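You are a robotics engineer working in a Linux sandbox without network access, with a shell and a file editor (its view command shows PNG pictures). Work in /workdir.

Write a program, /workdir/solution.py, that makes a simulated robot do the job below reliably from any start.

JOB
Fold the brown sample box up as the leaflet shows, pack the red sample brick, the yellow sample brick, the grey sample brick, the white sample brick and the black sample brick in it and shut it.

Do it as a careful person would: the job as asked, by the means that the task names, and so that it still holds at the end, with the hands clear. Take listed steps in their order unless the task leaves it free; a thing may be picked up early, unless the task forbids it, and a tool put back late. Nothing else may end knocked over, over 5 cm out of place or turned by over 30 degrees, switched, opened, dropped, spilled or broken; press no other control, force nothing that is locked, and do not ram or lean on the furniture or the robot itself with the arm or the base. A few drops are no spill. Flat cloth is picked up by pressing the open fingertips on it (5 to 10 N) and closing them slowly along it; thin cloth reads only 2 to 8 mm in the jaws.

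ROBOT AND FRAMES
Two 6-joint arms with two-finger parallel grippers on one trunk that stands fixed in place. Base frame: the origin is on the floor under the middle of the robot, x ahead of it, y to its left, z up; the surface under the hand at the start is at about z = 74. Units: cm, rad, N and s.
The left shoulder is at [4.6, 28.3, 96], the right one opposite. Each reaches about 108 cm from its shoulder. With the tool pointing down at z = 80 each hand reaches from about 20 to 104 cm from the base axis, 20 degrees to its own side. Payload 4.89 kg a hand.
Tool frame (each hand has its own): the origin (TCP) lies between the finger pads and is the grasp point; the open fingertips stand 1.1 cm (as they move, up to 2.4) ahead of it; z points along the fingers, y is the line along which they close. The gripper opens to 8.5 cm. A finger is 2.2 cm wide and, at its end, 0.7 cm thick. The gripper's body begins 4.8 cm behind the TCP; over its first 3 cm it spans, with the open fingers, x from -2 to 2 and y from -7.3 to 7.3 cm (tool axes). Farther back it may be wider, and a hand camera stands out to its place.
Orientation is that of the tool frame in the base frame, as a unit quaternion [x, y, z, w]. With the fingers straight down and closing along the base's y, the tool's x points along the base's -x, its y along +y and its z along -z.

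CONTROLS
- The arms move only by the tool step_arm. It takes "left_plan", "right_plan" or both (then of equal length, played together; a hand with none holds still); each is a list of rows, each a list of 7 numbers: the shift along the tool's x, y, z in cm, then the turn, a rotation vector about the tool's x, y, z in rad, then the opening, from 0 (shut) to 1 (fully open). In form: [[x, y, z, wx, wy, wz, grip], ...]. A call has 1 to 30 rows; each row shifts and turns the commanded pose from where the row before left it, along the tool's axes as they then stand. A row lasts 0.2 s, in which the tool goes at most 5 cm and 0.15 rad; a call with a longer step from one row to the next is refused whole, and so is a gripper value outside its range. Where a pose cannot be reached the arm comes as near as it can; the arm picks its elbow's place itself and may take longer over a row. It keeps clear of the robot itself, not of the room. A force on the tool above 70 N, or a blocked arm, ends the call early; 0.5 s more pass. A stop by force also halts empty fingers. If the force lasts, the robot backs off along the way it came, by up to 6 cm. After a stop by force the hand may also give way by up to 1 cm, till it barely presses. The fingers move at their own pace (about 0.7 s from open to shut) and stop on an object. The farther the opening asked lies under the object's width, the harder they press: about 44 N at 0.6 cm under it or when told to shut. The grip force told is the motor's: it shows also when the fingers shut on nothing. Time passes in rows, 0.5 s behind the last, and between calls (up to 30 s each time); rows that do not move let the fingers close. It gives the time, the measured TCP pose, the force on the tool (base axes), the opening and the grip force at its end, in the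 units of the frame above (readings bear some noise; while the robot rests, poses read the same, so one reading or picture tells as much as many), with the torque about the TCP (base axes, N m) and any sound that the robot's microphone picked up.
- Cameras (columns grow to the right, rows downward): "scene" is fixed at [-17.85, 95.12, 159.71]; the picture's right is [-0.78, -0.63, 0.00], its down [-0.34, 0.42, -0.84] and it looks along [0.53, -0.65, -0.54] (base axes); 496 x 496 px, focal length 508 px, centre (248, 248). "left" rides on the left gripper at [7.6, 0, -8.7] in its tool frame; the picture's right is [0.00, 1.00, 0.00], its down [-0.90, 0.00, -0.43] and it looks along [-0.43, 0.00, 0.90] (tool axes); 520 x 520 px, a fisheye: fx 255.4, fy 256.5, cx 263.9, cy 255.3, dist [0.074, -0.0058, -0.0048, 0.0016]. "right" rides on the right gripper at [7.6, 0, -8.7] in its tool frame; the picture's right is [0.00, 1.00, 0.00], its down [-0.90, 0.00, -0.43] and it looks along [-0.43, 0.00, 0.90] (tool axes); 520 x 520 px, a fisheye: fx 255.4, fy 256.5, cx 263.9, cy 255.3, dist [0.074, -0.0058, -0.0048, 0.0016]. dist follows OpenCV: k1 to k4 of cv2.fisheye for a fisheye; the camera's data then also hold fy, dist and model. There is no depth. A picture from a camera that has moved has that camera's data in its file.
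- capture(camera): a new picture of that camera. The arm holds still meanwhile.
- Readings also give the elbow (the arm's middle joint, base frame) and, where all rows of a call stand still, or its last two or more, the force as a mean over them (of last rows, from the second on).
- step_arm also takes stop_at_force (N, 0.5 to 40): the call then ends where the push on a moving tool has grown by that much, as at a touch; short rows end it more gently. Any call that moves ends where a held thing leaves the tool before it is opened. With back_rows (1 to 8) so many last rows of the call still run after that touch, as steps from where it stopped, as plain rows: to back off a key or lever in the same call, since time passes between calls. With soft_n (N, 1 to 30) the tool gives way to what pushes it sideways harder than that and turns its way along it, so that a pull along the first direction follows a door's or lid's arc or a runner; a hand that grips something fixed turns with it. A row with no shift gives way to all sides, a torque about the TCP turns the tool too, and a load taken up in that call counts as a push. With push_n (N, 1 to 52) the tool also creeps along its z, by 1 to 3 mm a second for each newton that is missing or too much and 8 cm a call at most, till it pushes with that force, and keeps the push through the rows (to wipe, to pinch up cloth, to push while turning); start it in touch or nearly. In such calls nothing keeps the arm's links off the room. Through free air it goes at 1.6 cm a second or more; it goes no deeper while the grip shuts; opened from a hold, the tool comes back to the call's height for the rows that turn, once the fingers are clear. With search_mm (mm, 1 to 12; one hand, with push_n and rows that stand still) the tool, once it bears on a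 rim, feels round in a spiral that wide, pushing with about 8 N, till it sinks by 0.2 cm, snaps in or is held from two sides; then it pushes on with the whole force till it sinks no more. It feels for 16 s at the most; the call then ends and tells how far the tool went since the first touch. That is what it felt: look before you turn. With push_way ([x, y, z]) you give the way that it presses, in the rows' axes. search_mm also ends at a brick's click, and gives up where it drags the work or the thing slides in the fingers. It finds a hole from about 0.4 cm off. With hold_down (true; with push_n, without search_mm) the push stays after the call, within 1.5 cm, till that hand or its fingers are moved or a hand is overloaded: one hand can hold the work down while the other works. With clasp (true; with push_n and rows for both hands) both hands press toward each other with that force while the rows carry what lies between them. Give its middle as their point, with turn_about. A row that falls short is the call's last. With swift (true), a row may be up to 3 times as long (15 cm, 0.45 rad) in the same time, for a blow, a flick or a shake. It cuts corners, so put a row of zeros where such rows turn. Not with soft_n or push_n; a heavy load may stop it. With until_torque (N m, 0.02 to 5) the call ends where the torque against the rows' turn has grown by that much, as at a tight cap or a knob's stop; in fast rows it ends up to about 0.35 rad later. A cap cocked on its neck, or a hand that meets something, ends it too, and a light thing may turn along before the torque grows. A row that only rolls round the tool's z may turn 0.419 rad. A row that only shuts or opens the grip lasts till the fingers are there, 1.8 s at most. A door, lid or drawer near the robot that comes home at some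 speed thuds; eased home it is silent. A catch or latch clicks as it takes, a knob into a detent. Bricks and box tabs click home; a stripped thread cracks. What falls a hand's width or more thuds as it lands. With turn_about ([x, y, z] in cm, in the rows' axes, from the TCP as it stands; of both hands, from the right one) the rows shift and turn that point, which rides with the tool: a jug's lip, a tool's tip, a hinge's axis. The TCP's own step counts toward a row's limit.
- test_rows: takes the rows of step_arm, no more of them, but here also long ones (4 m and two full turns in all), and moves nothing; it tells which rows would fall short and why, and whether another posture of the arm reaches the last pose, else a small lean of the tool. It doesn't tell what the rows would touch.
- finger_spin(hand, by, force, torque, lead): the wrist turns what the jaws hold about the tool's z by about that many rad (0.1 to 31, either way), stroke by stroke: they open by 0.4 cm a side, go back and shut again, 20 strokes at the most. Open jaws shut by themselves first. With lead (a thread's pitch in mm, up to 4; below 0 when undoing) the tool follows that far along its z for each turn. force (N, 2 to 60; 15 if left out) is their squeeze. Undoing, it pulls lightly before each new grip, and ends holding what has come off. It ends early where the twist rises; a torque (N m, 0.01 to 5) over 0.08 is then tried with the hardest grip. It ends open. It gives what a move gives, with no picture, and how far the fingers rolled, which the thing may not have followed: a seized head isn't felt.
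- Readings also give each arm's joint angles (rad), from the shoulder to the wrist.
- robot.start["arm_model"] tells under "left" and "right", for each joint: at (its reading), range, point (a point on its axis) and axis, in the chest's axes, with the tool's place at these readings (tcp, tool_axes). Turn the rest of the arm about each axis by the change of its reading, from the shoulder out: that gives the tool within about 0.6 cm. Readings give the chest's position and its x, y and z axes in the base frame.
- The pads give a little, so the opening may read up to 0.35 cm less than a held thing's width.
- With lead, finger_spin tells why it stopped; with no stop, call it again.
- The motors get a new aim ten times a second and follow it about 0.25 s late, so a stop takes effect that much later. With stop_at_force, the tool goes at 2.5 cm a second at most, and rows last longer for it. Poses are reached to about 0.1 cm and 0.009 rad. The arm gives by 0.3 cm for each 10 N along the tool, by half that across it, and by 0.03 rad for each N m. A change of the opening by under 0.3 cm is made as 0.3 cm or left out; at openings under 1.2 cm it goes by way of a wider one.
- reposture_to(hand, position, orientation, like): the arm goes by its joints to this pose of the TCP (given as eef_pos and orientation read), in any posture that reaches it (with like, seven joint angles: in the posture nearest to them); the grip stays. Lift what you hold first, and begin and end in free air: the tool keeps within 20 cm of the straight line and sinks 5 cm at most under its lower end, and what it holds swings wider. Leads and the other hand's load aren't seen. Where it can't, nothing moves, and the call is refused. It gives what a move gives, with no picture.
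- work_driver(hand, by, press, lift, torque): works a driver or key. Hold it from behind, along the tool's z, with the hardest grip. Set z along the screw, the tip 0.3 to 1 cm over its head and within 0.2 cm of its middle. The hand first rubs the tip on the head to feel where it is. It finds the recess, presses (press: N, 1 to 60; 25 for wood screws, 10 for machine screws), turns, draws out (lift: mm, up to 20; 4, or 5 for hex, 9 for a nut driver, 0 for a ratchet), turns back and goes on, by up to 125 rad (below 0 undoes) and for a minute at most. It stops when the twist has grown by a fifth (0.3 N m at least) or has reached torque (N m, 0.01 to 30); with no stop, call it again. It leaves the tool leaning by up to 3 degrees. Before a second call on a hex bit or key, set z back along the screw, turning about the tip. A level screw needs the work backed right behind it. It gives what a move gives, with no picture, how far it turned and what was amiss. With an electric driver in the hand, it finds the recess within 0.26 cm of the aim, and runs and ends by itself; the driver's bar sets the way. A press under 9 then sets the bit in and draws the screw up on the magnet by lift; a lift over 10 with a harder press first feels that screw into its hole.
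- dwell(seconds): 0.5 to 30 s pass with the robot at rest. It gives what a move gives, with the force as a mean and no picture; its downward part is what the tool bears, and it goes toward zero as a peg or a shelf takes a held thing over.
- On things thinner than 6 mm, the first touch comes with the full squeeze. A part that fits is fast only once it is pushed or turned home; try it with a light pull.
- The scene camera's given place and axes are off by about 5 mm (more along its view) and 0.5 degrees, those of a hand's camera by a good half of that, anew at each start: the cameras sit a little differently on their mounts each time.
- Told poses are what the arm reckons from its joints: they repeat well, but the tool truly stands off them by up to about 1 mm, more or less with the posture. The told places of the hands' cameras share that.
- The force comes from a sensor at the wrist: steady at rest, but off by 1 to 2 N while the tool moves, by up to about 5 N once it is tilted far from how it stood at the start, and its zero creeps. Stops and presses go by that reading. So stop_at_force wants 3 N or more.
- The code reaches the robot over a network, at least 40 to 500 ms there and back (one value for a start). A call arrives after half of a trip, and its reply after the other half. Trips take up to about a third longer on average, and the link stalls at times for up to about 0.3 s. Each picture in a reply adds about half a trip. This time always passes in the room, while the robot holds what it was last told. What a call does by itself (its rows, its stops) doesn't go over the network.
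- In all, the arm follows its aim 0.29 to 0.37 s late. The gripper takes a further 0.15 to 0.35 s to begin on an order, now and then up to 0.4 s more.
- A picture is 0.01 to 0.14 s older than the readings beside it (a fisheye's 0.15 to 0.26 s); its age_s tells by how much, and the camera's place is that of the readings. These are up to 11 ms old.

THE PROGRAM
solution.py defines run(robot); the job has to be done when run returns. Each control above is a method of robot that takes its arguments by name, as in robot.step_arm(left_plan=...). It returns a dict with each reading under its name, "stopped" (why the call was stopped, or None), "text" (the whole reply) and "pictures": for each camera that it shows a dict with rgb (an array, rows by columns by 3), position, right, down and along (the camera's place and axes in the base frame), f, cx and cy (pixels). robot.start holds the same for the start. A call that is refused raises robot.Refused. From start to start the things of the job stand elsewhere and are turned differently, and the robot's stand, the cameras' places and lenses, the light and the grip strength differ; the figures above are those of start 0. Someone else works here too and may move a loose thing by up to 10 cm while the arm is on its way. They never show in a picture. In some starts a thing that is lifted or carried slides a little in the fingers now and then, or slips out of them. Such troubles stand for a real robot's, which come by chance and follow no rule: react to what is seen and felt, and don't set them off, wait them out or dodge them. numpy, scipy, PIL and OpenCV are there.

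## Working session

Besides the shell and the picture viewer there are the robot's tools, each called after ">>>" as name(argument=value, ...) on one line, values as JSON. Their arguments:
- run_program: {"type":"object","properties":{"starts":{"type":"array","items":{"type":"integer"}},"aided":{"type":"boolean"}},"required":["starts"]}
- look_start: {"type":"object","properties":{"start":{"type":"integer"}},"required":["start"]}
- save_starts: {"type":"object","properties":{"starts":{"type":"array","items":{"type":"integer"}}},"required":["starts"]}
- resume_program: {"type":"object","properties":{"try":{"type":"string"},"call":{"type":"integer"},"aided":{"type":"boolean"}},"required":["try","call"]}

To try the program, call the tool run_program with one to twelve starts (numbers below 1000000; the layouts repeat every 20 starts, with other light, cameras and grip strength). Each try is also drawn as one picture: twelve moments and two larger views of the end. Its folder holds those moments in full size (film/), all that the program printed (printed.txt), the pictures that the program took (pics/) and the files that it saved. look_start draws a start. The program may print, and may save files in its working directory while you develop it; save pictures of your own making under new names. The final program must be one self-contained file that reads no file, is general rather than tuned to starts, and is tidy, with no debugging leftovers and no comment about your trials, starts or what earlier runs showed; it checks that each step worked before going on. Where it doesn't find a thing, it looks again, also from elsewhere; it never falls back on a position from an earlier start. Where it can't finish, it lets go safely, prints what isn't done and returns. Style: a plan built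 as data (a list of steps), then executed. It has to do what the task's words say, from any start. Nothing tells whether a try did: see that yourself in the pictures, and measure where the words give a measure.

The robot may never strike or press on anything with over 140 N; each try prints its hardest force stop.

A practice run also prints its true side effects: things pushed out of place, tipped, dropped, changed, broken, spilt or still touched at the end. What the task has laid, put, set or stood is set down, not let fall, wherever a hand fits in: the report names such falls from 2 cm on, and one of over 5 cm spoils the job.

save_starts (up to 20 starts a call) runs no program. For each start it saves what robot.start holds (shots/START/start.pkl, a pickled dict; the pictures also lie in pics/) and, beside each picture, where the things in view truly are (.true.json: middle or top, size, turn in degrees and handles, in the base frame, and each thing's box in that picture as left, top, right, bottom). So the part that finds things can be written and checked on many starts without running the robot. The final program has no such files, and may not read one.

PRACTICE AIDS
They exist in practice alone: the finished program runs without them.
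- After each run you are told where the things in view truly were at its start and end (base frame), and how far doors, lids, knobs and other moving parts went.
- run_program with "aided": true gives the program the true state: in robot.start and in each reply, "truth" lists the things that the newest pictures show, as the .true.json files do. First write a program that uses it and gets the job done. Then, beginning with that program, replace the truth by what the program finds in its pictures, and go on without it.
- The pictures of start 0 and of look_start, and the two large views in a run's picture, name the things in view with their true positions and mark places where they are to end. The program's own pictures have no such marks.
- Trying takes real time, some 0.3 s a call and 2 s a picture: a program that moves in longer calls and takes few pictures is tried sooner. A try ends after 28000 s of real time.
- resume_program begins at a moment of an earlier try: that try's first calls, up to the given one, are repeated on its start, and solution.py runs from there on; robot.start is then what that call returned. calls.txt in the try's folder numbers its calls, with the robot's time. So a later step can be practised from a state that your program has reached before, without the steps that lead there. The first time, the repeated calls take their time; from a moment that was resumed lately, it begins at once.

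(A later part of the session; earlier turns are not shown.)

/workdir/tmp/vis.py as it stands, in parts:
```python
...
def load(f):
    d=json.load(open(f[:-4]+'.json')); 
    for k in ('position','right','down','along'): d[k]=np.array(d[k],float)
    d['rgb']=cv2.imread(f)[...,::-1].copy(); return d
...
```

>>> run_program(starts=[3], aided=true)

```text
start 3: the program ran to its end; ended at 186 s after 73 calls; force stops 0; side effects: sample box is still touched; picture: runs/011_start3/film.png
truly, at the start (base frame, cm): brown sample box middle [48.6, -4.0, 74.1], turned -88.0 degrees; red sample brick middle [54.6, -27.9, 74.9], turned 36.0 degrees; brown sample box inside top [48.8, -4.0, 74.3], turned -88.0 degrees; yellow sample brick middle [44.5, -26.2, 74.9], turned 2.0 degrees; grey sample brick middle [63.9, -21.0, 74.9], turned -35.0 degrees; white sample brick middle [55.2, 24.6, 74.9], turned 44.0 degrees; black sample brick middle [46.6, 21.9, 74.9], turned -162.0 degrees; leaflet middle [76.5, 35.3, 87.3], turned -101.0 degrees; brown sample box left lid wing middle [67.6, 7.6, 74.1], turned to 0.0 degrees (shut 90.0, open 0.0); brown sample box left back ear middle [57.9, 8.3, 74.1], turned to 0.0 degrees (shut 90.0, open 0.0); brown sample box right back ear middle [58.7, -15.7, 74.1], turned to 0.0 degrees (shut 90.0, open 0.0); brown sample box right side middle [49.0, -16.0, 74.1], turned to 0.0 degrees (shut 90.0, open 0.0); brown sample box left side middle [48.2, 8.0, 74.1], turned to 0.0 degrees (shut 90.0, open 0.0); brown sample box right lid wing middle [68.3, -14.4, 74.1], turned to 0.0 degrees (shut 90.0, open 0.0); brown sample box lid middle [67.6, -3.4, 74.1], turned to 0.0 degrees (shut 90.0, open 0.0); brown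 sample box right front ear middle [39.0, -16.4, 74.1], turned to -0.0 degrees (shut 90.0, open 0.0)
truly, at the end (base frame, cm): brown sample box middle [48.9, -4.1, 74.1], turned -88.0 degrees; red sample brick middle [54.6, -27.9, 74.9], turned 36.0 degrees; brown sample box inside top [49.1, -4.1, 74.3], turned -88.0 degrees; yellow sample brick middle [44.5, -26.2, 74.9], turned 2.0 degrees; grey sample brick middle [63.9, -21.0, 74.9], turned -35.0 degrees; white sample brick middle [55.2, 24.6, 74.9], turned 44.0 degrees; black sample brick middle [46.6, 21.9, 74.9], turned -162.0 degrees; brown sample box left side middle [48.5, 5.8, 76.5], turned to 83.9 degrees (shut 90.0, open 0.0); brown sample box left front ear middle [41.4, 2.6, 76.8], turned to 87.1 degrees (shut 90.0, open 0.0); brown sample box left back ear middle [56.8, 3.8, 76.7], turned to 64.0 degrees (shut 90.0, open 0.0); brown sample box front wall middle [39.1, -4.5, 74.2], turned to 0.0 degrees (shut 90.0, open 0.0); brown sample box back wall middle [58.7, -3.7, 74.1], turned to 0.1 degrees (shut 90.0, open 0.0); brown sample box right front ear middle [42.0, -11.4, 76.8], turned to 86.9 degrees (shut 90.0, open 0.0); brown sample box wall top middle [36.4, -4.6, 74.2], turned to 0.1 degrees (shut 90.0, open 0.0); brown sample box right side middle [49.3, -14.0, 76.5], turned to 83.7 degrees (shut 90.0, open 0.0); brown sample box right back ear middle [57.4, -11.3, 76.7], turned to 63.7 degrees (shut 90.0, open 0.0)
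truly, parts that move: brown sample box left lid wing turns from 90 (shut) to 0 (open) degrees: 0 at the start, 0 to 0 on the way, -0 at the end; brown sample box left back ear turns from 90 (shut) to 0 (open) degrees: 0 at the start, -17.3 to 123.9 on the way, 64 at the end; brown sample box right back ear turns from 90 (shut) to 0 (open) degrees: 0 at the start, -15.8 to 122.5 on the way, 63.7 at the end; brown sample box right side turns from 90 (shut) to 0 (open) degrees: 0 at the start, 0 to 141.8 on the way, 83.7 at the end; brown sample box left side turns from 90 (shut) to 0 (open) degrees: 0 at the start, 0 to 142.3 on the way, 83.9 at the end; brown sample box right lid wing turns from 90 (shut) to 0 (open) degrees: 0 at the start, 0 to 0 on the way, 0 at the end; brown sample box lid turns from 90 (shut) to 0 (open) degrees: 0 at the start, 0 to 0 on the way, -0 at the end; brown sample box right front ear turns from 90 (shut) to 0 (open) degrees: -0 at the start, -15.9 to 147.5 on the way, 86.9 at the end
.2 -2.3] w5.08 Ls=39 Rs=83 RBe=-4 RFe=-4 box=[0.1 0.2 0.1],-88,t0
80s/150 side held l:[-7.28  0.03  1.93] F[-11.3  -1.5   8.9] w5.2 Ls=142 Rs=83 LFe=-17 LBe=-17 RBe=-4 RFe=-4 box=[0.1 0.2 0.1],-88,t0
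85s/162 side Rs=83 RBe=-4 RFe=-4 Ls=84 LFe=-5 box=[0.1 0.2 0.1],-88,t0
85s/164 L Rs=83 RBe=-4 RFe=-4 Ls=84 LFe=-5 box=[0.1 0.2 0.1],-88,t0
92s/177 ear swept l:[-6.8  -6.59  2.33] F[ 0.4 -0.8  1. ] w6.01 LFe=118 Rs=83 Ls=88 RBe=-4 RFe=-4 box=[0.1 0.2 0.1],-88,t0
93s/181 ear in l:[-10.38  -4.77   2.26] F[ 0.1 -0.3  0.9] w6.01 LFe=116 Ls=84 Rs=83 RBe=-4 RFe=-4 box=[0.1 0.2 0.1],-88,t0
104s/201 ear held l:[-10.18  -4.8    2.29] F[ 0.6 -0.4  0.8] w2.37 LFe=150 Ls=84 Rs=83 RBe=-4 RFe=-4 box=[0.  0.2 0.1],-88,t0
107s/207 ear done Rs=83 LFe=87 Ls=78 RBe=-4 RFe=-4 box=[0.  0.2 0.1],-88,t0
107s/208  Rs=83 LFe=87 Ls=78 RBe=-4 RFe=-4 box=[0.  0.2 0.1],-88,t0
114s/221 ear swept l:[-6.79  6.64  2.32] F[-0.2  0.7  0.9] w6.04 LBe=124 Rs=83 Ls=87 RBe=-4 RFe=-4 LFe=87 box=[0.  0.2 0.1],-88,t0
116s/225 ear in l:[-10.36   4.82   2.3 ] F[-0.5 -0.4  0.5] w6.04 LBe=65 Ls=83 Rs=83 RBe=-4 RFe=-4 LFe=87 box=[0.  0.2 0.1],-88,t0
127s/244 ear held l:[-10.14   4.88   2.36] F[-0.2  0.4  0.6] w2.37 LBe=64 Ls=85 Rs=83 RBe=-4 RFe=-4 LFe=87 box=[0.  0.2 0.1],-88,t0
130s/249 ear done Rs=83 LBe=64 Ls=84 RBe=-4 RFe=-4 LFe=87 box=[0.  0.2 0.1],-88,t0
139s/264  Ls=84 LFe=87 LBe=64 Rs=83 RFe=-4 box=[0.  0.2 0.1],-88,t0
147s/279 ear swept r:[ 6.66 -6.85  1.66] F[-0.9 -0.8  0. ] w6.04 RFe=112 Ls=84 Rs=87 LFe=87 LBe=64 box=[0.  0.2 0.1],-88,t0
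149s/283 ear in r:[10.29 -5.01  1.65] F[ 0.1 -0.9 -0.3] w6.04 RFe=113 Rs=84 Ls=84 LFe=87 LBe=64 box=[0.  0.2 0.1],-88,t0
   TEXT stopped in row 2 (right hand): the held thing left the tool; the commanded pose is now the measured one
160s/304 ear held r:[10.12 -4.82  2.39] F[-0.2  0.3 -0.5] w2.31 RFe=148 Rs=87 Ls=84 LFe=87 LBe=64 box=[0.1 0.3 0.1],-88,t0
163s/309 ear done Ls=84 RFe=87 LFe=87 Rs=81 LBe=64 box=[0.1 0.3 0.1],-88,t0
169s/322 ear swept r:[6.72 6.63 2.48] F[-0.4  1.  -0.6] w6.04 RBe=122 Ls=84 Rs=86 LFe=87 LBe=64 RFe=87 box=[0.1 0.3 0.1],-88,t0
171s/326 ear in r:[10.39  4.79  2.4 ] F[ 0.2  0.5 -0.3] w6.04 RBe=64 Rs=83 Ls=84 LFe=87 LBe=64 RFe=87 box=[0.1 0.3 0.1],-88,t0
182s/343 ear held r:[10.11  4.79  2.37] F[-0.2  0.2 -0.4] w2.37 RBe=64 Rs=86 Ls=84 LFe=87 LBe=64 RFe=87 box=[0.1 0.3 0.1],-88,t0
184s/348 ear done Ls=84 RBe=64 LFe=87 Rs=84 LBe=64 RFe=87 box=[0.1 0.3 0.1],-88,t0
186s/353 end Ls=84 LFe=87 LBe=64 RFe=87 Rs=84 RBe=64 box=[0.1 0.3 0.1],-88,t0
```

```bash
cd /workdir; ls; ls dev tmp runs; cat dev/lib1.py; cat dev/sk1.py; cat dev/e9.py
```

```text
dev
pics
runs
shots
solution.py
start0
tmp
dev:
e1.py
e2.py
e3.py
e4.py
e5.py
e6.py
e7.py
e8.py
e9.py
lib0.py
lib1.py
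sk1.py

runs:
002_start0
003_start0
004_start3
006_start23
006_start3
006_start43
006_start63
007_start23
007_start3
007_start43
008_start23
008_start3
008_start43
009_start23
009_start3
010_start23
010_start3
010_start43
011_start3

tmp:
a.png
mont.py
ortho.png
s0.png
scenes.png
vis.py
import numpy as np, cv2, time
from scipy.spatial.transform import Rotation as Rot
np.set_printoptions(precision=2,suppress=True,linewidth=200)
A=lambda *v: np.array(v,float)
def unit(v):
    v=np.asarray(v,float); return v/np.linalg.norm(v)
def frame(z,y):
    z=unit(z); y=np.asarray(y,float); y=unit(y-z*(y@z)); return np.column_stack([np.cross(y,z),y,z])
def rot(axis,deg): return Rot.from_rotvec(unit(axis)*np.radians(deg)).as_matrix()
def tipz(w): return 2.43-5.715*(1-np.sqrt(1-((w/2-0.6)/5.715)**2))
SHORT={'right side':'Rs','left side':'Ls','right front ear':'RFe','left front ear':'LFe','right back ear':'RBe','left back ear':'LBe','front wall':'Fw','wall top':'Wt','inner wall':'Iw','back wall':'Bw','lid':'Lid','left lid wing':'Lw','right lid wing':'Rw','lid flap':'Fl'}
VAR={64.73:0,55.45:1,65.21:2,63.98:3,68.48:4,54.3:5,56.48:6,58.5:7,54.34:8,68.23:9,66.44:10,53.13:11}
H=('left','right')
class Bot:
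    def __init__(s,robot):
        s.r=robot; s.last=robot.start; s.T={}; s.t0=time.time()
        s.var=VAR.get(robot.start['left_eef_pos'][0],0)
        s.note(robot.start)
        s.cmd={}; s.off={h:A(0,0,2.4) for h in H}; s.w={h:s.last[h+'_opening'] for h in H}
        for h in H: s.sync(h)
        if 'brown sample box' not in s.T: s.note(robot.capture(camera='scene'))
        s.setbox()
    def meas(s,h): return A(*s.last[h+'_eef_pos']),Rot.from_quat(s.last[h+'_orientation']).as_matrix()
    def sync(s,h): s.cmd[h]=s.meas(h)
    def note(s,r):
        s.now={t['name']:t for t in r.get('truth',[])}
        s.T.update(s.now)
    def setbox(s):
        b=s.T['brown sample box']; s.c=A(b['centre'][0],b['centre'][1],74.0); s.B=rot((0,0,1),b['yaw'])
    def local(s,pR): return s.B.T@(pR[0]-s.c),s.B.T@pR[1]
    def tip(s,h):
        p,R=s.local(s.meas(h)); return p+R@s.off[h]
    def ctip(s,h):
        p,R=s.local(s.cmd[h]); return p+R@s.off[h]
    def R(s,h): return s.local(s.cmd[h])[1]
    def use(s,h,w,side=0):
        s.w[h]=w; s.off[h]=A(0,side*w/2,tipz(w))
    def rows(s,h,way,step=4.3,turn=0.14):
        p,R=s.local(s.cmd[h]); out=[]; off=s.off[h]; t=p+R@off
        for wp in way:
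            q=np.asarray(wp[0],float); Q=R if len(wp)<2 or wp[1] is None else wp[1]
            if len(wp)>2: s.w[h]=wp[2]
            w=Rot.from_matrix(R.T@Q).as_rotvec()
            n=max(1,int(np.ceil(max(np.linalg.norm(q-t)/step,np.linalg.norm(w)/turn)-1e-6)))
            d=(q-t)/n
            for i in range(n):
                R2=R@Rot.from_rotvec(w/n).as_matrix(); t=t+d; p2=t-R2@off
                out.append([*map(float,R.T@(p2-p)),*map(float,w/n),float(np.clip(s.w[h]/8.5,0,1))])
                R=R2; p=p2
        return out
    def play(s,plans,**kw):
        n=max(len(r) for r in plans.values())
        plans={h:r+[[0,0,0,0,0,0,r[-1][6]]]*(n-len(r)) for h,r in plans.items()}
        for i in range(0,n,30):
            s.last=s.r.step_arm(**{h+'_plan':r[i:i+30] for h,r in plans.items()},**kw); s.note(s.last)
            for h,r in plans.items():
                p,R=s.cmd[h]
                for row in r[i:i+30]:
                    p=p+R@A(*row[:3]); R=R@Rot.from_rotvec(row[3:6]).as_matrix()
                s.cmd[h]=(p,R)
                if s.last['stopped']: s.sync(h)
                elif 'push_n' in kw:
                    d=R@A(*kw.get('push_way',(0,0,1))); s.cmd[h]=(p+d*((s.meas(h)[0]-p)@d+kw['push_n']*(0.015+0.015*abs(d@R[:,2]))),R)
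            for l in s.last['text'].split('\n'):
                if not l.startswith(('left_','right_','chest','clock','left joints','right joints')) and 'as much as was asked' not in l: print('   TEXT',l[:250])
            if s.last['stopped']: break
        return s.last
    def go(s,h,way,step=4.3,turn=0.14,push=None,**kw):
        if push is not None:
            kw['push_n']=float(np.linalg.norm(push)); kw['push_way']=list(map(float,s.R(h).T@unit(push)))
        return s.play({h:s.rows(h,way,step,turn)},**kw)
    def both(s,wl,wr,step=4.3,turn=0.14,**kw):
        return s.play({'left':s.rows('left',wl,step,turn),'right':s.rows('right',wr,step,turn)},**kw)
    def press(s,h,f,n=5,**kw):
        return s.go(h,[(s.ctip(h),)]*n,push=f,**kw)
    def force(s,h): return s.B.T@A(*s.last[h+'_contact_force'])
    def log(s,tag,h=None,cam=None):
        if cam:
            for c in cam.split(): s.note(s.r.capture(camera=c))
        b=s.now.get('brown sample box')
        t=' '.join(f"{SHORT[n[17:]]}={t['now']:.0f}" for n,t in s.now.items() if n[17:] in SHORT and abs(t['now'])>0.5)
        bb=f"box={(s.B.T@(A(*b['centre'])-s.c)).round(1)},{b['yaw']:.0f},t{b['tilt']}" if b else ''
        print(f"{s.last['clock']:.0f}s/{time.time()-s.t0:.0f}",tag,*([f"{x[0]}:{s.tip(x)} F{s.force(x).round(1)} w{s.last[x+'_opening']}" for x in h.split()] if h else []),t,bb)
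Z=A(0,0,1); U=A(1,0,0); V=A(0,1,0); MID=0.125
class Crease:
    def __init__(s,o,d,L,side=-1):
        s.o=A(o[0],o[1],MID); s.d=A(*d); s.L=L; s.side=side; s.ax=np.cross(Z,s.d)
    def at(s,r,a,t=0.0):
        sn,c=np.sin(np.radians(a)),np.cos(np.radians(a))
        return s.o+s.d*(r*c+t*sn)+Z*(r*sn-t*c)
    def tool(s,lean): return rot(s.ax,lean)@frame(-Z,s.d*s.side)
def hold(b,h,p,away,tilt=20,y=None,F=22):
    b.use(h,0); away=unit(away)
    R=rot(np.cross(Z,away),tilt)@frame(-Z,away if y is None else y)
    p=A(p[0],p[1],0.25)
    b.go(h,[(A(*b.ctip(h)[:2],max(10,b.ctip(h)[2])),),(p+Z*10,R),(p+Z*0.45,R)])
    b.press(h,(0,0,-F),6,hold_down=True)
def unhold(b,h):
    b.sync(h); b.go(h,[(b.ctip(h)+Z*10,)])
def pry(b,h,c,F=15,top=32):
    b.use(h,8.5,c.side); R=c.tool(3)
    p=c.at(c.L+0.6,0); p[2]=0.3
    b.go(h,[(p+Z*9,R),(p,R)])
    b.press(h,(0,0,-4),6); z=b.tip(h)[2]
    p=c.at(c.L+0.05,0); p[2]=z-0.05
    b.go(h,[(p,)],step=0.3)
    b.press(h,-c.d*F,5); b.log('edge',h)
    t=b.ctip(h)
    b.go(h,[(t+c.at(c.L,a)-c.at(c.L,0),) for a in np.linspace(0,top,9)[1:]],push=-c.d*F); b.log('pry',h)
    b.sync(h)
    return z
def scoop(b,h,c,z,F=6,rest=8,w=6):
    b.go(h,[(b.tip(h)+c.d*1.5,)]); b.log('off')
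    b.use(h,w,c.side); R=c.tool(12)
    p=c.at(c.L+0.8,0); p[2]=z+0.15
    b.go(h,[(p+Z*1.5,R),(p,R),(p-c.d*0.8,R)],step=1)
    b.press(h,-c.d*F,4); t=b.ctip(h)
    b.go(h,[(t+c.at(c.L,a+rest)-c.at(c.L,rest),c.tool(12+a*0.6)) for a in range(4,37,4)],push=-c.d*F); b.log('scoop',h)
    b.sync(h)
def bend(b,h,c,a0,a1,r=3.0,lean=None):
    b.go(h,[(c.at(r,a,MID),None if lean is None else c.tool(lean)) for a in np.linspace(a0,a1,max(2,int(abs(a1-a0)/10)+1))],step=0.8)
def dwell(b,t):
    b.last=b.r.dwell(seconds=t); b.note(b.last)
def camy(x): return np.cross(-Z,x)
def up(b,h,z=12):
    b.sync(h); t=b.ctip(h); b.go(h,[((t[0],t[1],max(z,t[2])),)])
def park(b,h,sg):
    b.sync(h); t=b.ctip(h); b.go(h,[((t[0],t[1],max(12,t[2])),),((sg*22,t[1],20),)])
def side_wall(b,W,Hh,sg):
    hold(b,Hh,(-3*sg,0),-U*sg,20,y=camy(-U*sg))
    c=Crease((9.65*sg,0),U*sg,4.6,-sg)
    z=pry(b,W,c); scoop(b,W,c,z,w=5)
    bend(b,W,c,60,155); dwell(b,6); b.log('side held',W)
    bend(b,W,c,155,65); up(b,W); b.log('side')
def ear(b,h,sg,e,wend=2.3,ts=85):
    ys=-1
    R=frame(-Z,-U); side=1*sg
    def P(u,v): return A(sg*u,e*v,2.4)
    w=6.0
    b.use(h,w,side)
    u0=9.65+3.3*np.cos(np.radians(ts))
    def at(a,r=3.6):
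        s,c=np.sin(np.radians(a)),np.cos(np.radians(a))
        cu=u0-r*s+0.125*c; cv=7.2+r*c+0.125*s
        return P(cu+(0.9 if a<80 else 0.9*max(0,(100-a)/20)),cv+1.1*min(1,s*2))
    b.go(h,[(at(-20)+Z*8,R),(at(-20),R)])
    b.go(h,[(at(a),) for a in range(-10,121,10)],step=0.8); b.log('ear swept',h)
    way=[]
    b.use(h,w,-side)
    b.go(h,[(P(u0+0.4,4.8),)],step=0.8); b.log('ear in',h)
    for ww in np.linspace(w,wend,4)[1:]:
        b.use(h,ww,-side); b.go(h,[(P(u0+0.15,4.8),)]*2)
    dwell(b,5); b.log('ear held',h)
    b.use(h,w,-side); b.go(h,[(P(u0+0.7,4.8),)]*3+[(P(u0+0.7,4.8)+Z*5,)],step=1); b.log('ear done')
def run(robot):
    b=Bot(robot)
    b.log('h',cam='scene')
    side_wall(b,'right','left',1); park(b,'left',-1); b.log('R',cam='right')
    side_wall(b,'left','right',-1); b.log('L',cam='left')
    ear(b,'left',-1,-1); b.log('',cam='left'); ear(b,'left',-1,1)
    park(b,'right',1)
    hold(b,'left',(-3,0),-U,20,y=camy(-U))
    b.log('',cam='right')
    ear(b,'right',1,-1); ear(b,'right',1,1)
    up(b,'right',16); b.log('end',cam='right')
```

```bash
cd /workdir; cat tmp/vis.py tmp/mont.py; cat runs/011_start3/printed.txt | tail -60; ls runs/011_start3 runs/011_start3/pics; ls shots/0 shots/0/pics
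```

```text
import json, cv2, numpy as np, glob
def load(f):
    d=json.load(open(f[:-4]+'.json')); 
    for k in ('position','right','down','along'): d[k]=np.array(d[k],float)
    d['rgb']=cv2.imread(f)[...,::-1].copy(); return d
def project(p,P):
    d=np.asarray(P,float)-p['position']
    x=d@p['right']; y=d@p['down']; z=d@p['along']
    if p.get('model')=='fisheye':
        r=np.hypot(x,y)+1e-9; t=np.arctan2(r,z); k=p['dist']; t2=t*t
        td=t*(1+t2*(k[0]+t2*(k[1]+t2*(k[2]+t2*k[3]))))
        return np.stack([p['cx']+p['f']*td*x/r,p['cy']+p['fy']*td*y/r],-1)
    return np.stack([p['cx']+p['f']*x/z,p['cy']+p['f']*y/z],-1)
def ortho(p,c,yaw,xr,yr,res,z):
    u=np.array([np.cos(yaw),np.sin(yaw),0]); f=np.array([-np.sin(yaw),np.cos(yaw),0])
    X,Y=np.meshgrid(np.arange(xr[0],xr[1],res),np.arange(yr[1],yr[0],-res))
    P=np.array([c[0],c[1],z])+X[...,None]*u+Y[...,None]*f
    q=project(p,P).astype(np.float32)
    return cv2.remap(p['rgb'],q[...,0],q[...,1],cv2.INTER_CUBIC),q,P
import sys, cv2, numpy as np
def mont(files, out, cols, scale=1.0, labels=None):
    ims=[cv2.imread(f) if isinstance(f,str) else f for f in files]
    ims=[cv2.resize(i,None,fx=scale,fy=scale,interpolation=cv2.INTER_AREA if scale<1 else cv2.INTER_CUBIC) for i in ims]
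    h=max(i.shape[0] for i in ims); w=max(i.shape[1] for i in ims)
    rows=(len(ims)+cols-1)//cols
    M=np.zeros((rows*h,cols*w,3),np.uint8)
    for k,i in enumerate(ims):
        r,c=divmod(k,cols); M[r*h:r*h+i.shape[0],c*w:c*w+i.shape[1]]=i
        cv2.putText(M,str(labels[k]) if labels else str(k),(c*w+4,r*h+16),0,0.55,(0,255,255),2)
    cv2.imwrite(out,M)
if __name__=='__main__':
    import os
    fs=sys.argv[4:]
    mont(fs,sys.argv[1],int(sys.argv[2]),float(sys.argv[3]),[os.path.basename(f)[:-4] for f in fs])
0s/1 h  box=[0.  0.  0.1],-88,t0
15s/26 edge r:[14.19 -0.04 -0.02] F[13.8  0.1  0.6] w8.55  box=[-0.1  0.1  0.1],-88,t0
18s/32 pry r:[13.49 -0.04  2.33] F[9.9 0.3 0.2] w8.55 Rs=30 box=[-0.1  0.1  0.1],-88,t0
19s/34 off Rs=9 box=[-0.1  0.1  0.1],-88,t0
25s/48 scoop r:[12.82 -0.02  2.58] F[ 2.8  0.4 -3.3] w5.12 Rs=40 box=[-0.1  0.1  0.1],-88,t0
35s/68 side held r:[7.25 0.04 1.94] F[7.7 0.5 7.9] w5.2 Rs=142 RBe=-16 RFe=-16 box=[-0.1  0.1  0.1],-88,t0
40s/78 side Rs=83 RBe=-4 box=[-0.1  0.1  0.1],-88,t0
43s/84 R Rs=83 RBe=-4 RFe=-4 box=[-0.1  0.1  0.1],-88,t0
60s/111 edge l:[-14.2   -0.09   0.01] F[-14.7   0.1   1.8] w8.55 Rs=83 RBe=-4 RFe=-4 box=[0.1 0.2 0.1],-88,t0
62s/117 pry l:[-13.47  -0.08   2.42] F[-9.3 -0.3  0.6] w8.55 Ls=31 Rs=83 RBe=-4 RFe=-4 box=[0.1 0.2 0.1],-88,t0
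63s/119 off Ls=10 Rs=83 RBe=-4 RFe=-4 box=[0.1 0.2 0.1],-88,t0
70s/131 scoop l:[-12.87   0.01   2.59] F[-4.8 -1.2 -2.3] w5.08 Ls=39 Rs=83 RBe=-4 RFe=-4 box=[0.1 0.2 0.1],-88,t0
80s/150 side held l:[-7.28  0.03  1.93] F[-11.3  -1.5   8.9] w5.2 Ls=142 Rs=83 LFe=-17 LBe=-17 RBe=-4 RFe=-4 box=[0.1 0.2 0.1],-88,t0
85s/162 side Rs=83 RBe=-4 RFe=-4 Ls=84 LFe=-5 box=[0.1 0.2 0.1],-88,t0
85s/164 L Rs=83 RBe=-4 RFe=-4 Ls=84 LFe=-5 box=[0.1 0.2 0.1],-88,t0
92s/177 ear swept l:[-6.8  -6.59  2.33] F[ 0.4 -0.8  1. ] w6.01 LFe=118 Rs=83 Ls=88 RBe=-4 RFe=-4 box=[0.1 0.2 0.1],-88,t0
93s/181 ear in l:[-10.38  -4.77   2.26] F[ 0.1 -0.3  0.9] w6.01 LFe=116 Ls=84 Rs=83 RBe=-4 RFe=-4 box=[0.1 0.2 0.1],-88,t0
104s/201 ear held l:[-10.18  -4.8    2.29] F[ 0.6 -0.4  0.8] w2.37 LFe=150 Ls=84 Rs=83 RBe=-4 RFe=-4 box=[0.  0.2 0.1],-88,t0
107s/207 ear done Rs=83 LFe=87 Ls=78 RBe=-4 RFe=-4 box=[0.  0.2 0.1],-88,t0
107s/208  Rs=83 LFe=87 Ls=78 RBe=-4 RFe=-4 box=[0.  0.2 0.1],-88,t0
114s/221 ear swept l:[-6.79  6.64  2.32] F[-0.2  0.7  0.9] w6.04 LBe=124 Rs=83 Ls=87 RBe=-4 RFe=-4 LFe=87 box=[0.  0.2 0.1],-88,t0
116s/225 ear in l:[-10.36   4.82   2.3 ] F[-0.5 -0.4  0.5] w6.04 LBe=65 Ls=83 Rs=83 RBe=-4 RFe=-4 LFe=87 box=[0.  0.2 0.1],-88,t0
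127s/244 ear held l:[-10.14   4.88   2.36] F[-0.2  0.4  0.6] w2.37 LBe=64 Ls=85 Rs=83 RBe=-4 RFe=-4 LFe=87 box=[0.  0.2 0.1],-88,t0
130s/249 ear done Rs=83 LBe=64 Ls=84 RBe=-4 RFe=-4 LFe=87 box=[0.  0.2 0.1],-88,t0
139s/264  Ls=84 LFe=87 LBe=64 Rs=83 RFe=-4 box=[0.  0.2 0.1],-88,t0
147s/279 ear swept r:[ 6.66 -6.85  1.66] F[-0.9 -0.8  0. ] w6.04 RFe=112 Ls=84 Rs=87 LFe=87 LBe=64 box=[0.  0.2 0.1],-88,t0
149s/283 ear in r:[10.29 -5.01  1.65] F[ 0.1 -0.9 -0.3] w6.04 RFe=113 Rs=84 Ls=84 LFe=87 LBe=64 box=[0.  0.2 0.1],-88,t0
   TEXT stopped in row 2 (right hand): the held thing left the tool; the commanded pose is now the measured one
160s/304 ear held r:[10.12 -4.82  2.39] F[-0.2  0.3 -0.5] w2.31 RFe=148 Rs=87 Ls=84 LFe=87 LBe=64 box=[0.1 0.3 0.1],-88,t0
163s/309 ear done Ls=84 RFe=87 LFe=87 Rs=81 LBe=64 box=[0.1 0.3 0.1],-88,t0
169s/322 ear swept r:[6.72 6.63 2.48] F[-0.4  1.  -0.6] w6.04 RBe=122 Ls=84 Rs=86 LFe=87 LBe=64 RFe=87 box=[0.1 0.3 0.1],-88,t0
171s/326 ear in r:[10.39  4.79  2.4 ] F[ 0.2  0.5 -0.3] w6.04 RBe=64 Rs=83 Ls=84 LFe=87 LBe=64 RFe=87 box=[0.1 0.3 0.1],-88,t0
182s/343 ear held r:[10.11  4.79  2.37] F[-0.2  0.2 -0.4] w2.37 RBe=64 Rs=86 Ls=84 LFe=87 LBe=64 RFe=87 box=[0.1 0.3 0.1],-88,t0
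184s/348 ear done Ls=84 RBe=64 LFe=87 Rs=84 LBe=64 RFe=87 box=[0.1 0.3 0.1],-88,t0
186s/353 end Ls=84 LFe=87 LBe=64 RFe=87 Rs=84 RBe=64 box=[0.1 0.3 0.1],-88,t0
runs/011_start3:
calls.txt
film
film.png
pics
printed.txt
solution.py

runs/011_start3/pics:
000_left.json
000_left.png
000_right.json
000_right.png
000_scene.json
000_scene.png
001_scene.json
001_scene.png
024_right.json
024_right.png
047_left.json
047_left.png
059_left.json
059_left.png
075_right.json
075_right.png
097_right.json
097_right.png
shots/0:
pics
start.pkl

shots/0/pics:
000_left.json
000_left.png
000_left.true.json
000_right.json
000_right.png
000_right.true.json
000_scene.json
000_scene.png
000_scene.true.json
```

View /workdir/runs/011_start3/film.png

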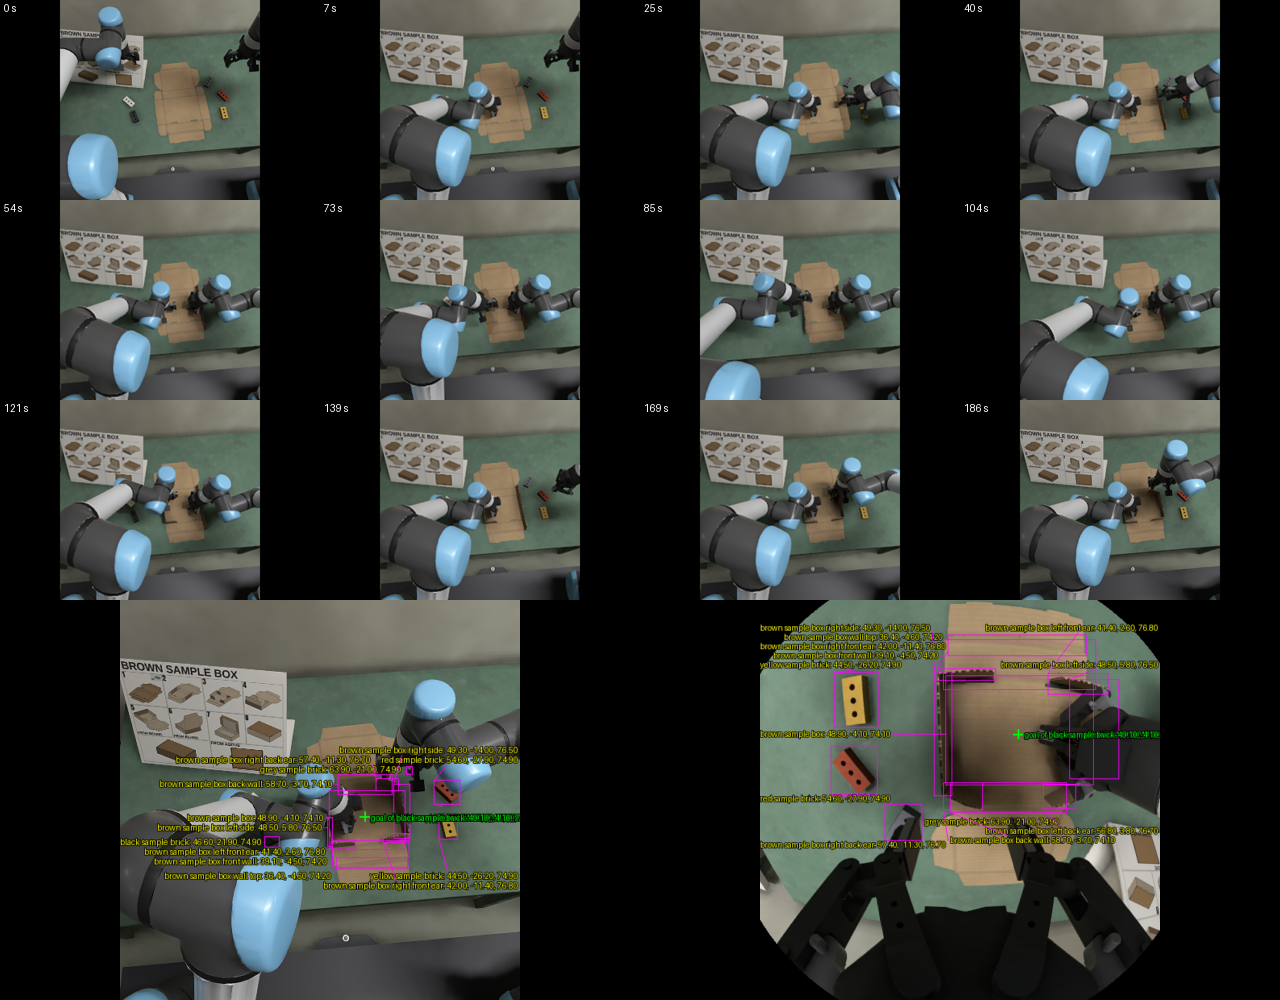

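```bash
cd /workdir; ls tmp; cat runs/011_start3/calls.txt | tail -30; python3 -c "
import json
d=json.load(open('shots/3/pics/000_scene.true.json'))
for t in (d if isinstance(d,list) else d.get('things',d)): print(t)
"
```

```text
a.png
mont.py
ortho.png
s0.png
scenes.png
vis.py
44 109.8 s step_arm
45 113.9 s step_arm
46 115.6 s step_arm
47 117.5 s step_arm
48 119.4 s step_arm
49 121.4 s step_arm
50 127.2 s dwell
51 129.9 s step_arm
52 132.4 s step_arm
53 136.5 s step_arm
54 138.6 s step_arm
55 139.1 s capture
56 143.0 s step_arm
57 147.1 s step_arm
58 148.8 s step_arm
59 150.8 s step_arm
60 153.1 s step_arm
61 154.4 s step_arm
62 160.3 s dwell
63 163.0 s step_arm
64 165.2 s step_arm
65 169.4 s step_arm
66 171.1 s step_arm
67 173.1 s step_arm
68 174.4 s step_arm
69 175.7 s step_arm
70 181.5 s dwell
71 184.2 s step_arm
72 185.6 s step_arm
73 185.9 s capture
{'name': 'brown sample box', 'centre': [48.6, -4.0, 74.1], 'size': [19.3, 14.8, 0.3], 'yaw': -88.0, 'tilt': 0, 'foot_top_z': [74.0, 74.3], 'box': [255, 237, 352, 309]}
{'name': 'red sample brick', 'centre': [54.6, -27.9, 74.9], 'size': [6.4, 3.0, 1.9], 'yaw': 36.0, 'tilt': 0, 'foot_top_z': [74.0, 75.9], 'box': [389, 223, 421, 253]}
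{'name': 'brown sample box inside', 'top': [48.8, -4.0, 74.3], 'size': [16.6, 11.1], 'yaw': -88.0}
{'name': 'yellow sample brick', 'centre': [44.5, -26.2, 74.9], 'size': [6.4, 3.0, 1.9], 'yaw': 2.0, 'tilt': 0, 'foot_top_z': [74.0, 75.9], 'box': [395, 265, 418, 296]}
{'name': 'grey sample brick', 'centre': [63.9, -21.0, 74.9], 'size': [6.4, 3.0, 1.9], 'yaw': -35.0, 'tilt': 0, 'foot_top_z': [74.0, 75.9], 'box': [355, 188, 379, 218]}
{'name': 'white sample brick', 'centre': [55.2, 24.6, 74.9], 'size': [6.4, 3.0, 1.9], 'yaw': 44.0, 'tilt': 0, 'foot_top_z': [74.0, 75.9], 'box': [156, 238, 187, 268]}
{'name': 'black sample brick', 'centre': [46.6, 21.9, 74.9], 'size': [6.4, 3.0, 1.9], 'yaw': -162.0, 'tilt': 0, 'foot_top_z': [74.0, 75.9], 'box': [173, 272, 197, 306]}
{'name': 'leaflet', 'centre': [76.5, 35.3, 87.3], 'size': [42.0, 19.3, 26.5], 'yaw': -101.0, 'tilt': 0, 'foot_top_z': [74.0, 100.5], 'box': [0, 72, 217, 219]}
{'name': 'brown sample box left lid wing', 'centre': [67.6, 7.6, 74.1], 'handles': [[68.6, 8.9, 74.1]], 'moves': 'turns', 'axis': [1.0, 0.03, 0.0], 'pivot': [67.3, 5.8, 74.1], 'now': 0.0, 'shut_open': [90.0, 0.0], 'box': [232, 177, 254, 224]}
{'name': 'brown sample box left back ear', 'centre': [57.9, 8.3, 74.1], 'handles': [[60.0, 7.4, 74.1]], 'moves': 'turns', 'axis': [0.03, -1.0, 0.0], 'pivot': [55.3, 8.3, 74.1], 'now': 0.0, 'shut_open': [90.0, 0.0], 'box': [234, 225, 254, 249]}
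{'name': 'brown sample box right back ear', 'centre': [58.7, -15.7, 74.1], 'handles': [[60.7, -15.2, 74.1]], 'moves': 'turns', 'axis': [0.03, -1.0, 0.0], 'pivot': [56.1, -15.9, 74.1], 'now': 0.0, 'shut_open': [90.0, 0.0], 'box': [337, 215, 359, 238]}
{'name': 'brown sample box right side', 'centre': [49.0, -16.0, 74.1], 'moves': 'turns', 'axis': [-1.0, -0.03, 0.0], 'pivot': [48.9, -13.7, 74.1], 'now': 0.0, 'shut_open': [90.0, 0.0], 'box': [340, 235, 373, 298]}
{'name': 'brown sample box left side', 'centre': [48.2, 8.0, 74.1], 'moves': 'turns', 'axis': [1.0, 0.03, 0.0], 'pivot': [48.3, 5.6, 74.1], 'now': 0.0, 'shut_open': [90.0, 0.0], 'box': [234, 247, 263, 310]}
{'name': 'brown sample box right lid wing', 'centre': [68.3, -14.4, 74.1], 'handles': [[69.4, -15.6, 74.1]], 'moves': 'turns', 'axis': [-1.0, -0.03, 0.0], 'pivot': [68.0, -12.6, 74.1], 'now': 0.0, 'shut_open': [90.0, 0.0], 'box': [324, 169, 346, 216]}
{'name': 'brown sample box lid', 'centre': [67.6, -3.4, 74.1], 'moves': 'turns', 'axis': [0.03, -1.0, 0.0], 'pivot': [60.7, -3.6, 74.1], 'now': 0.0, 'shut_open': [90.0, 0.0], 'box': [247, 167, 334, 226]}
{'name': 'brown sample box right front ear', 'centre': [39.0, -16.4, 74.1], 'handles': [[36.7, -16.0, 74.1]], 'moves': 'turns', 'axis': [-0.03, 1.0, 0.0], 'pivot': [42.0, -16.3, 74.1], 'now': -0.0, 'shut_open': [90.0, 0.0], 'box': [353, 296, 376, 325]}
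```

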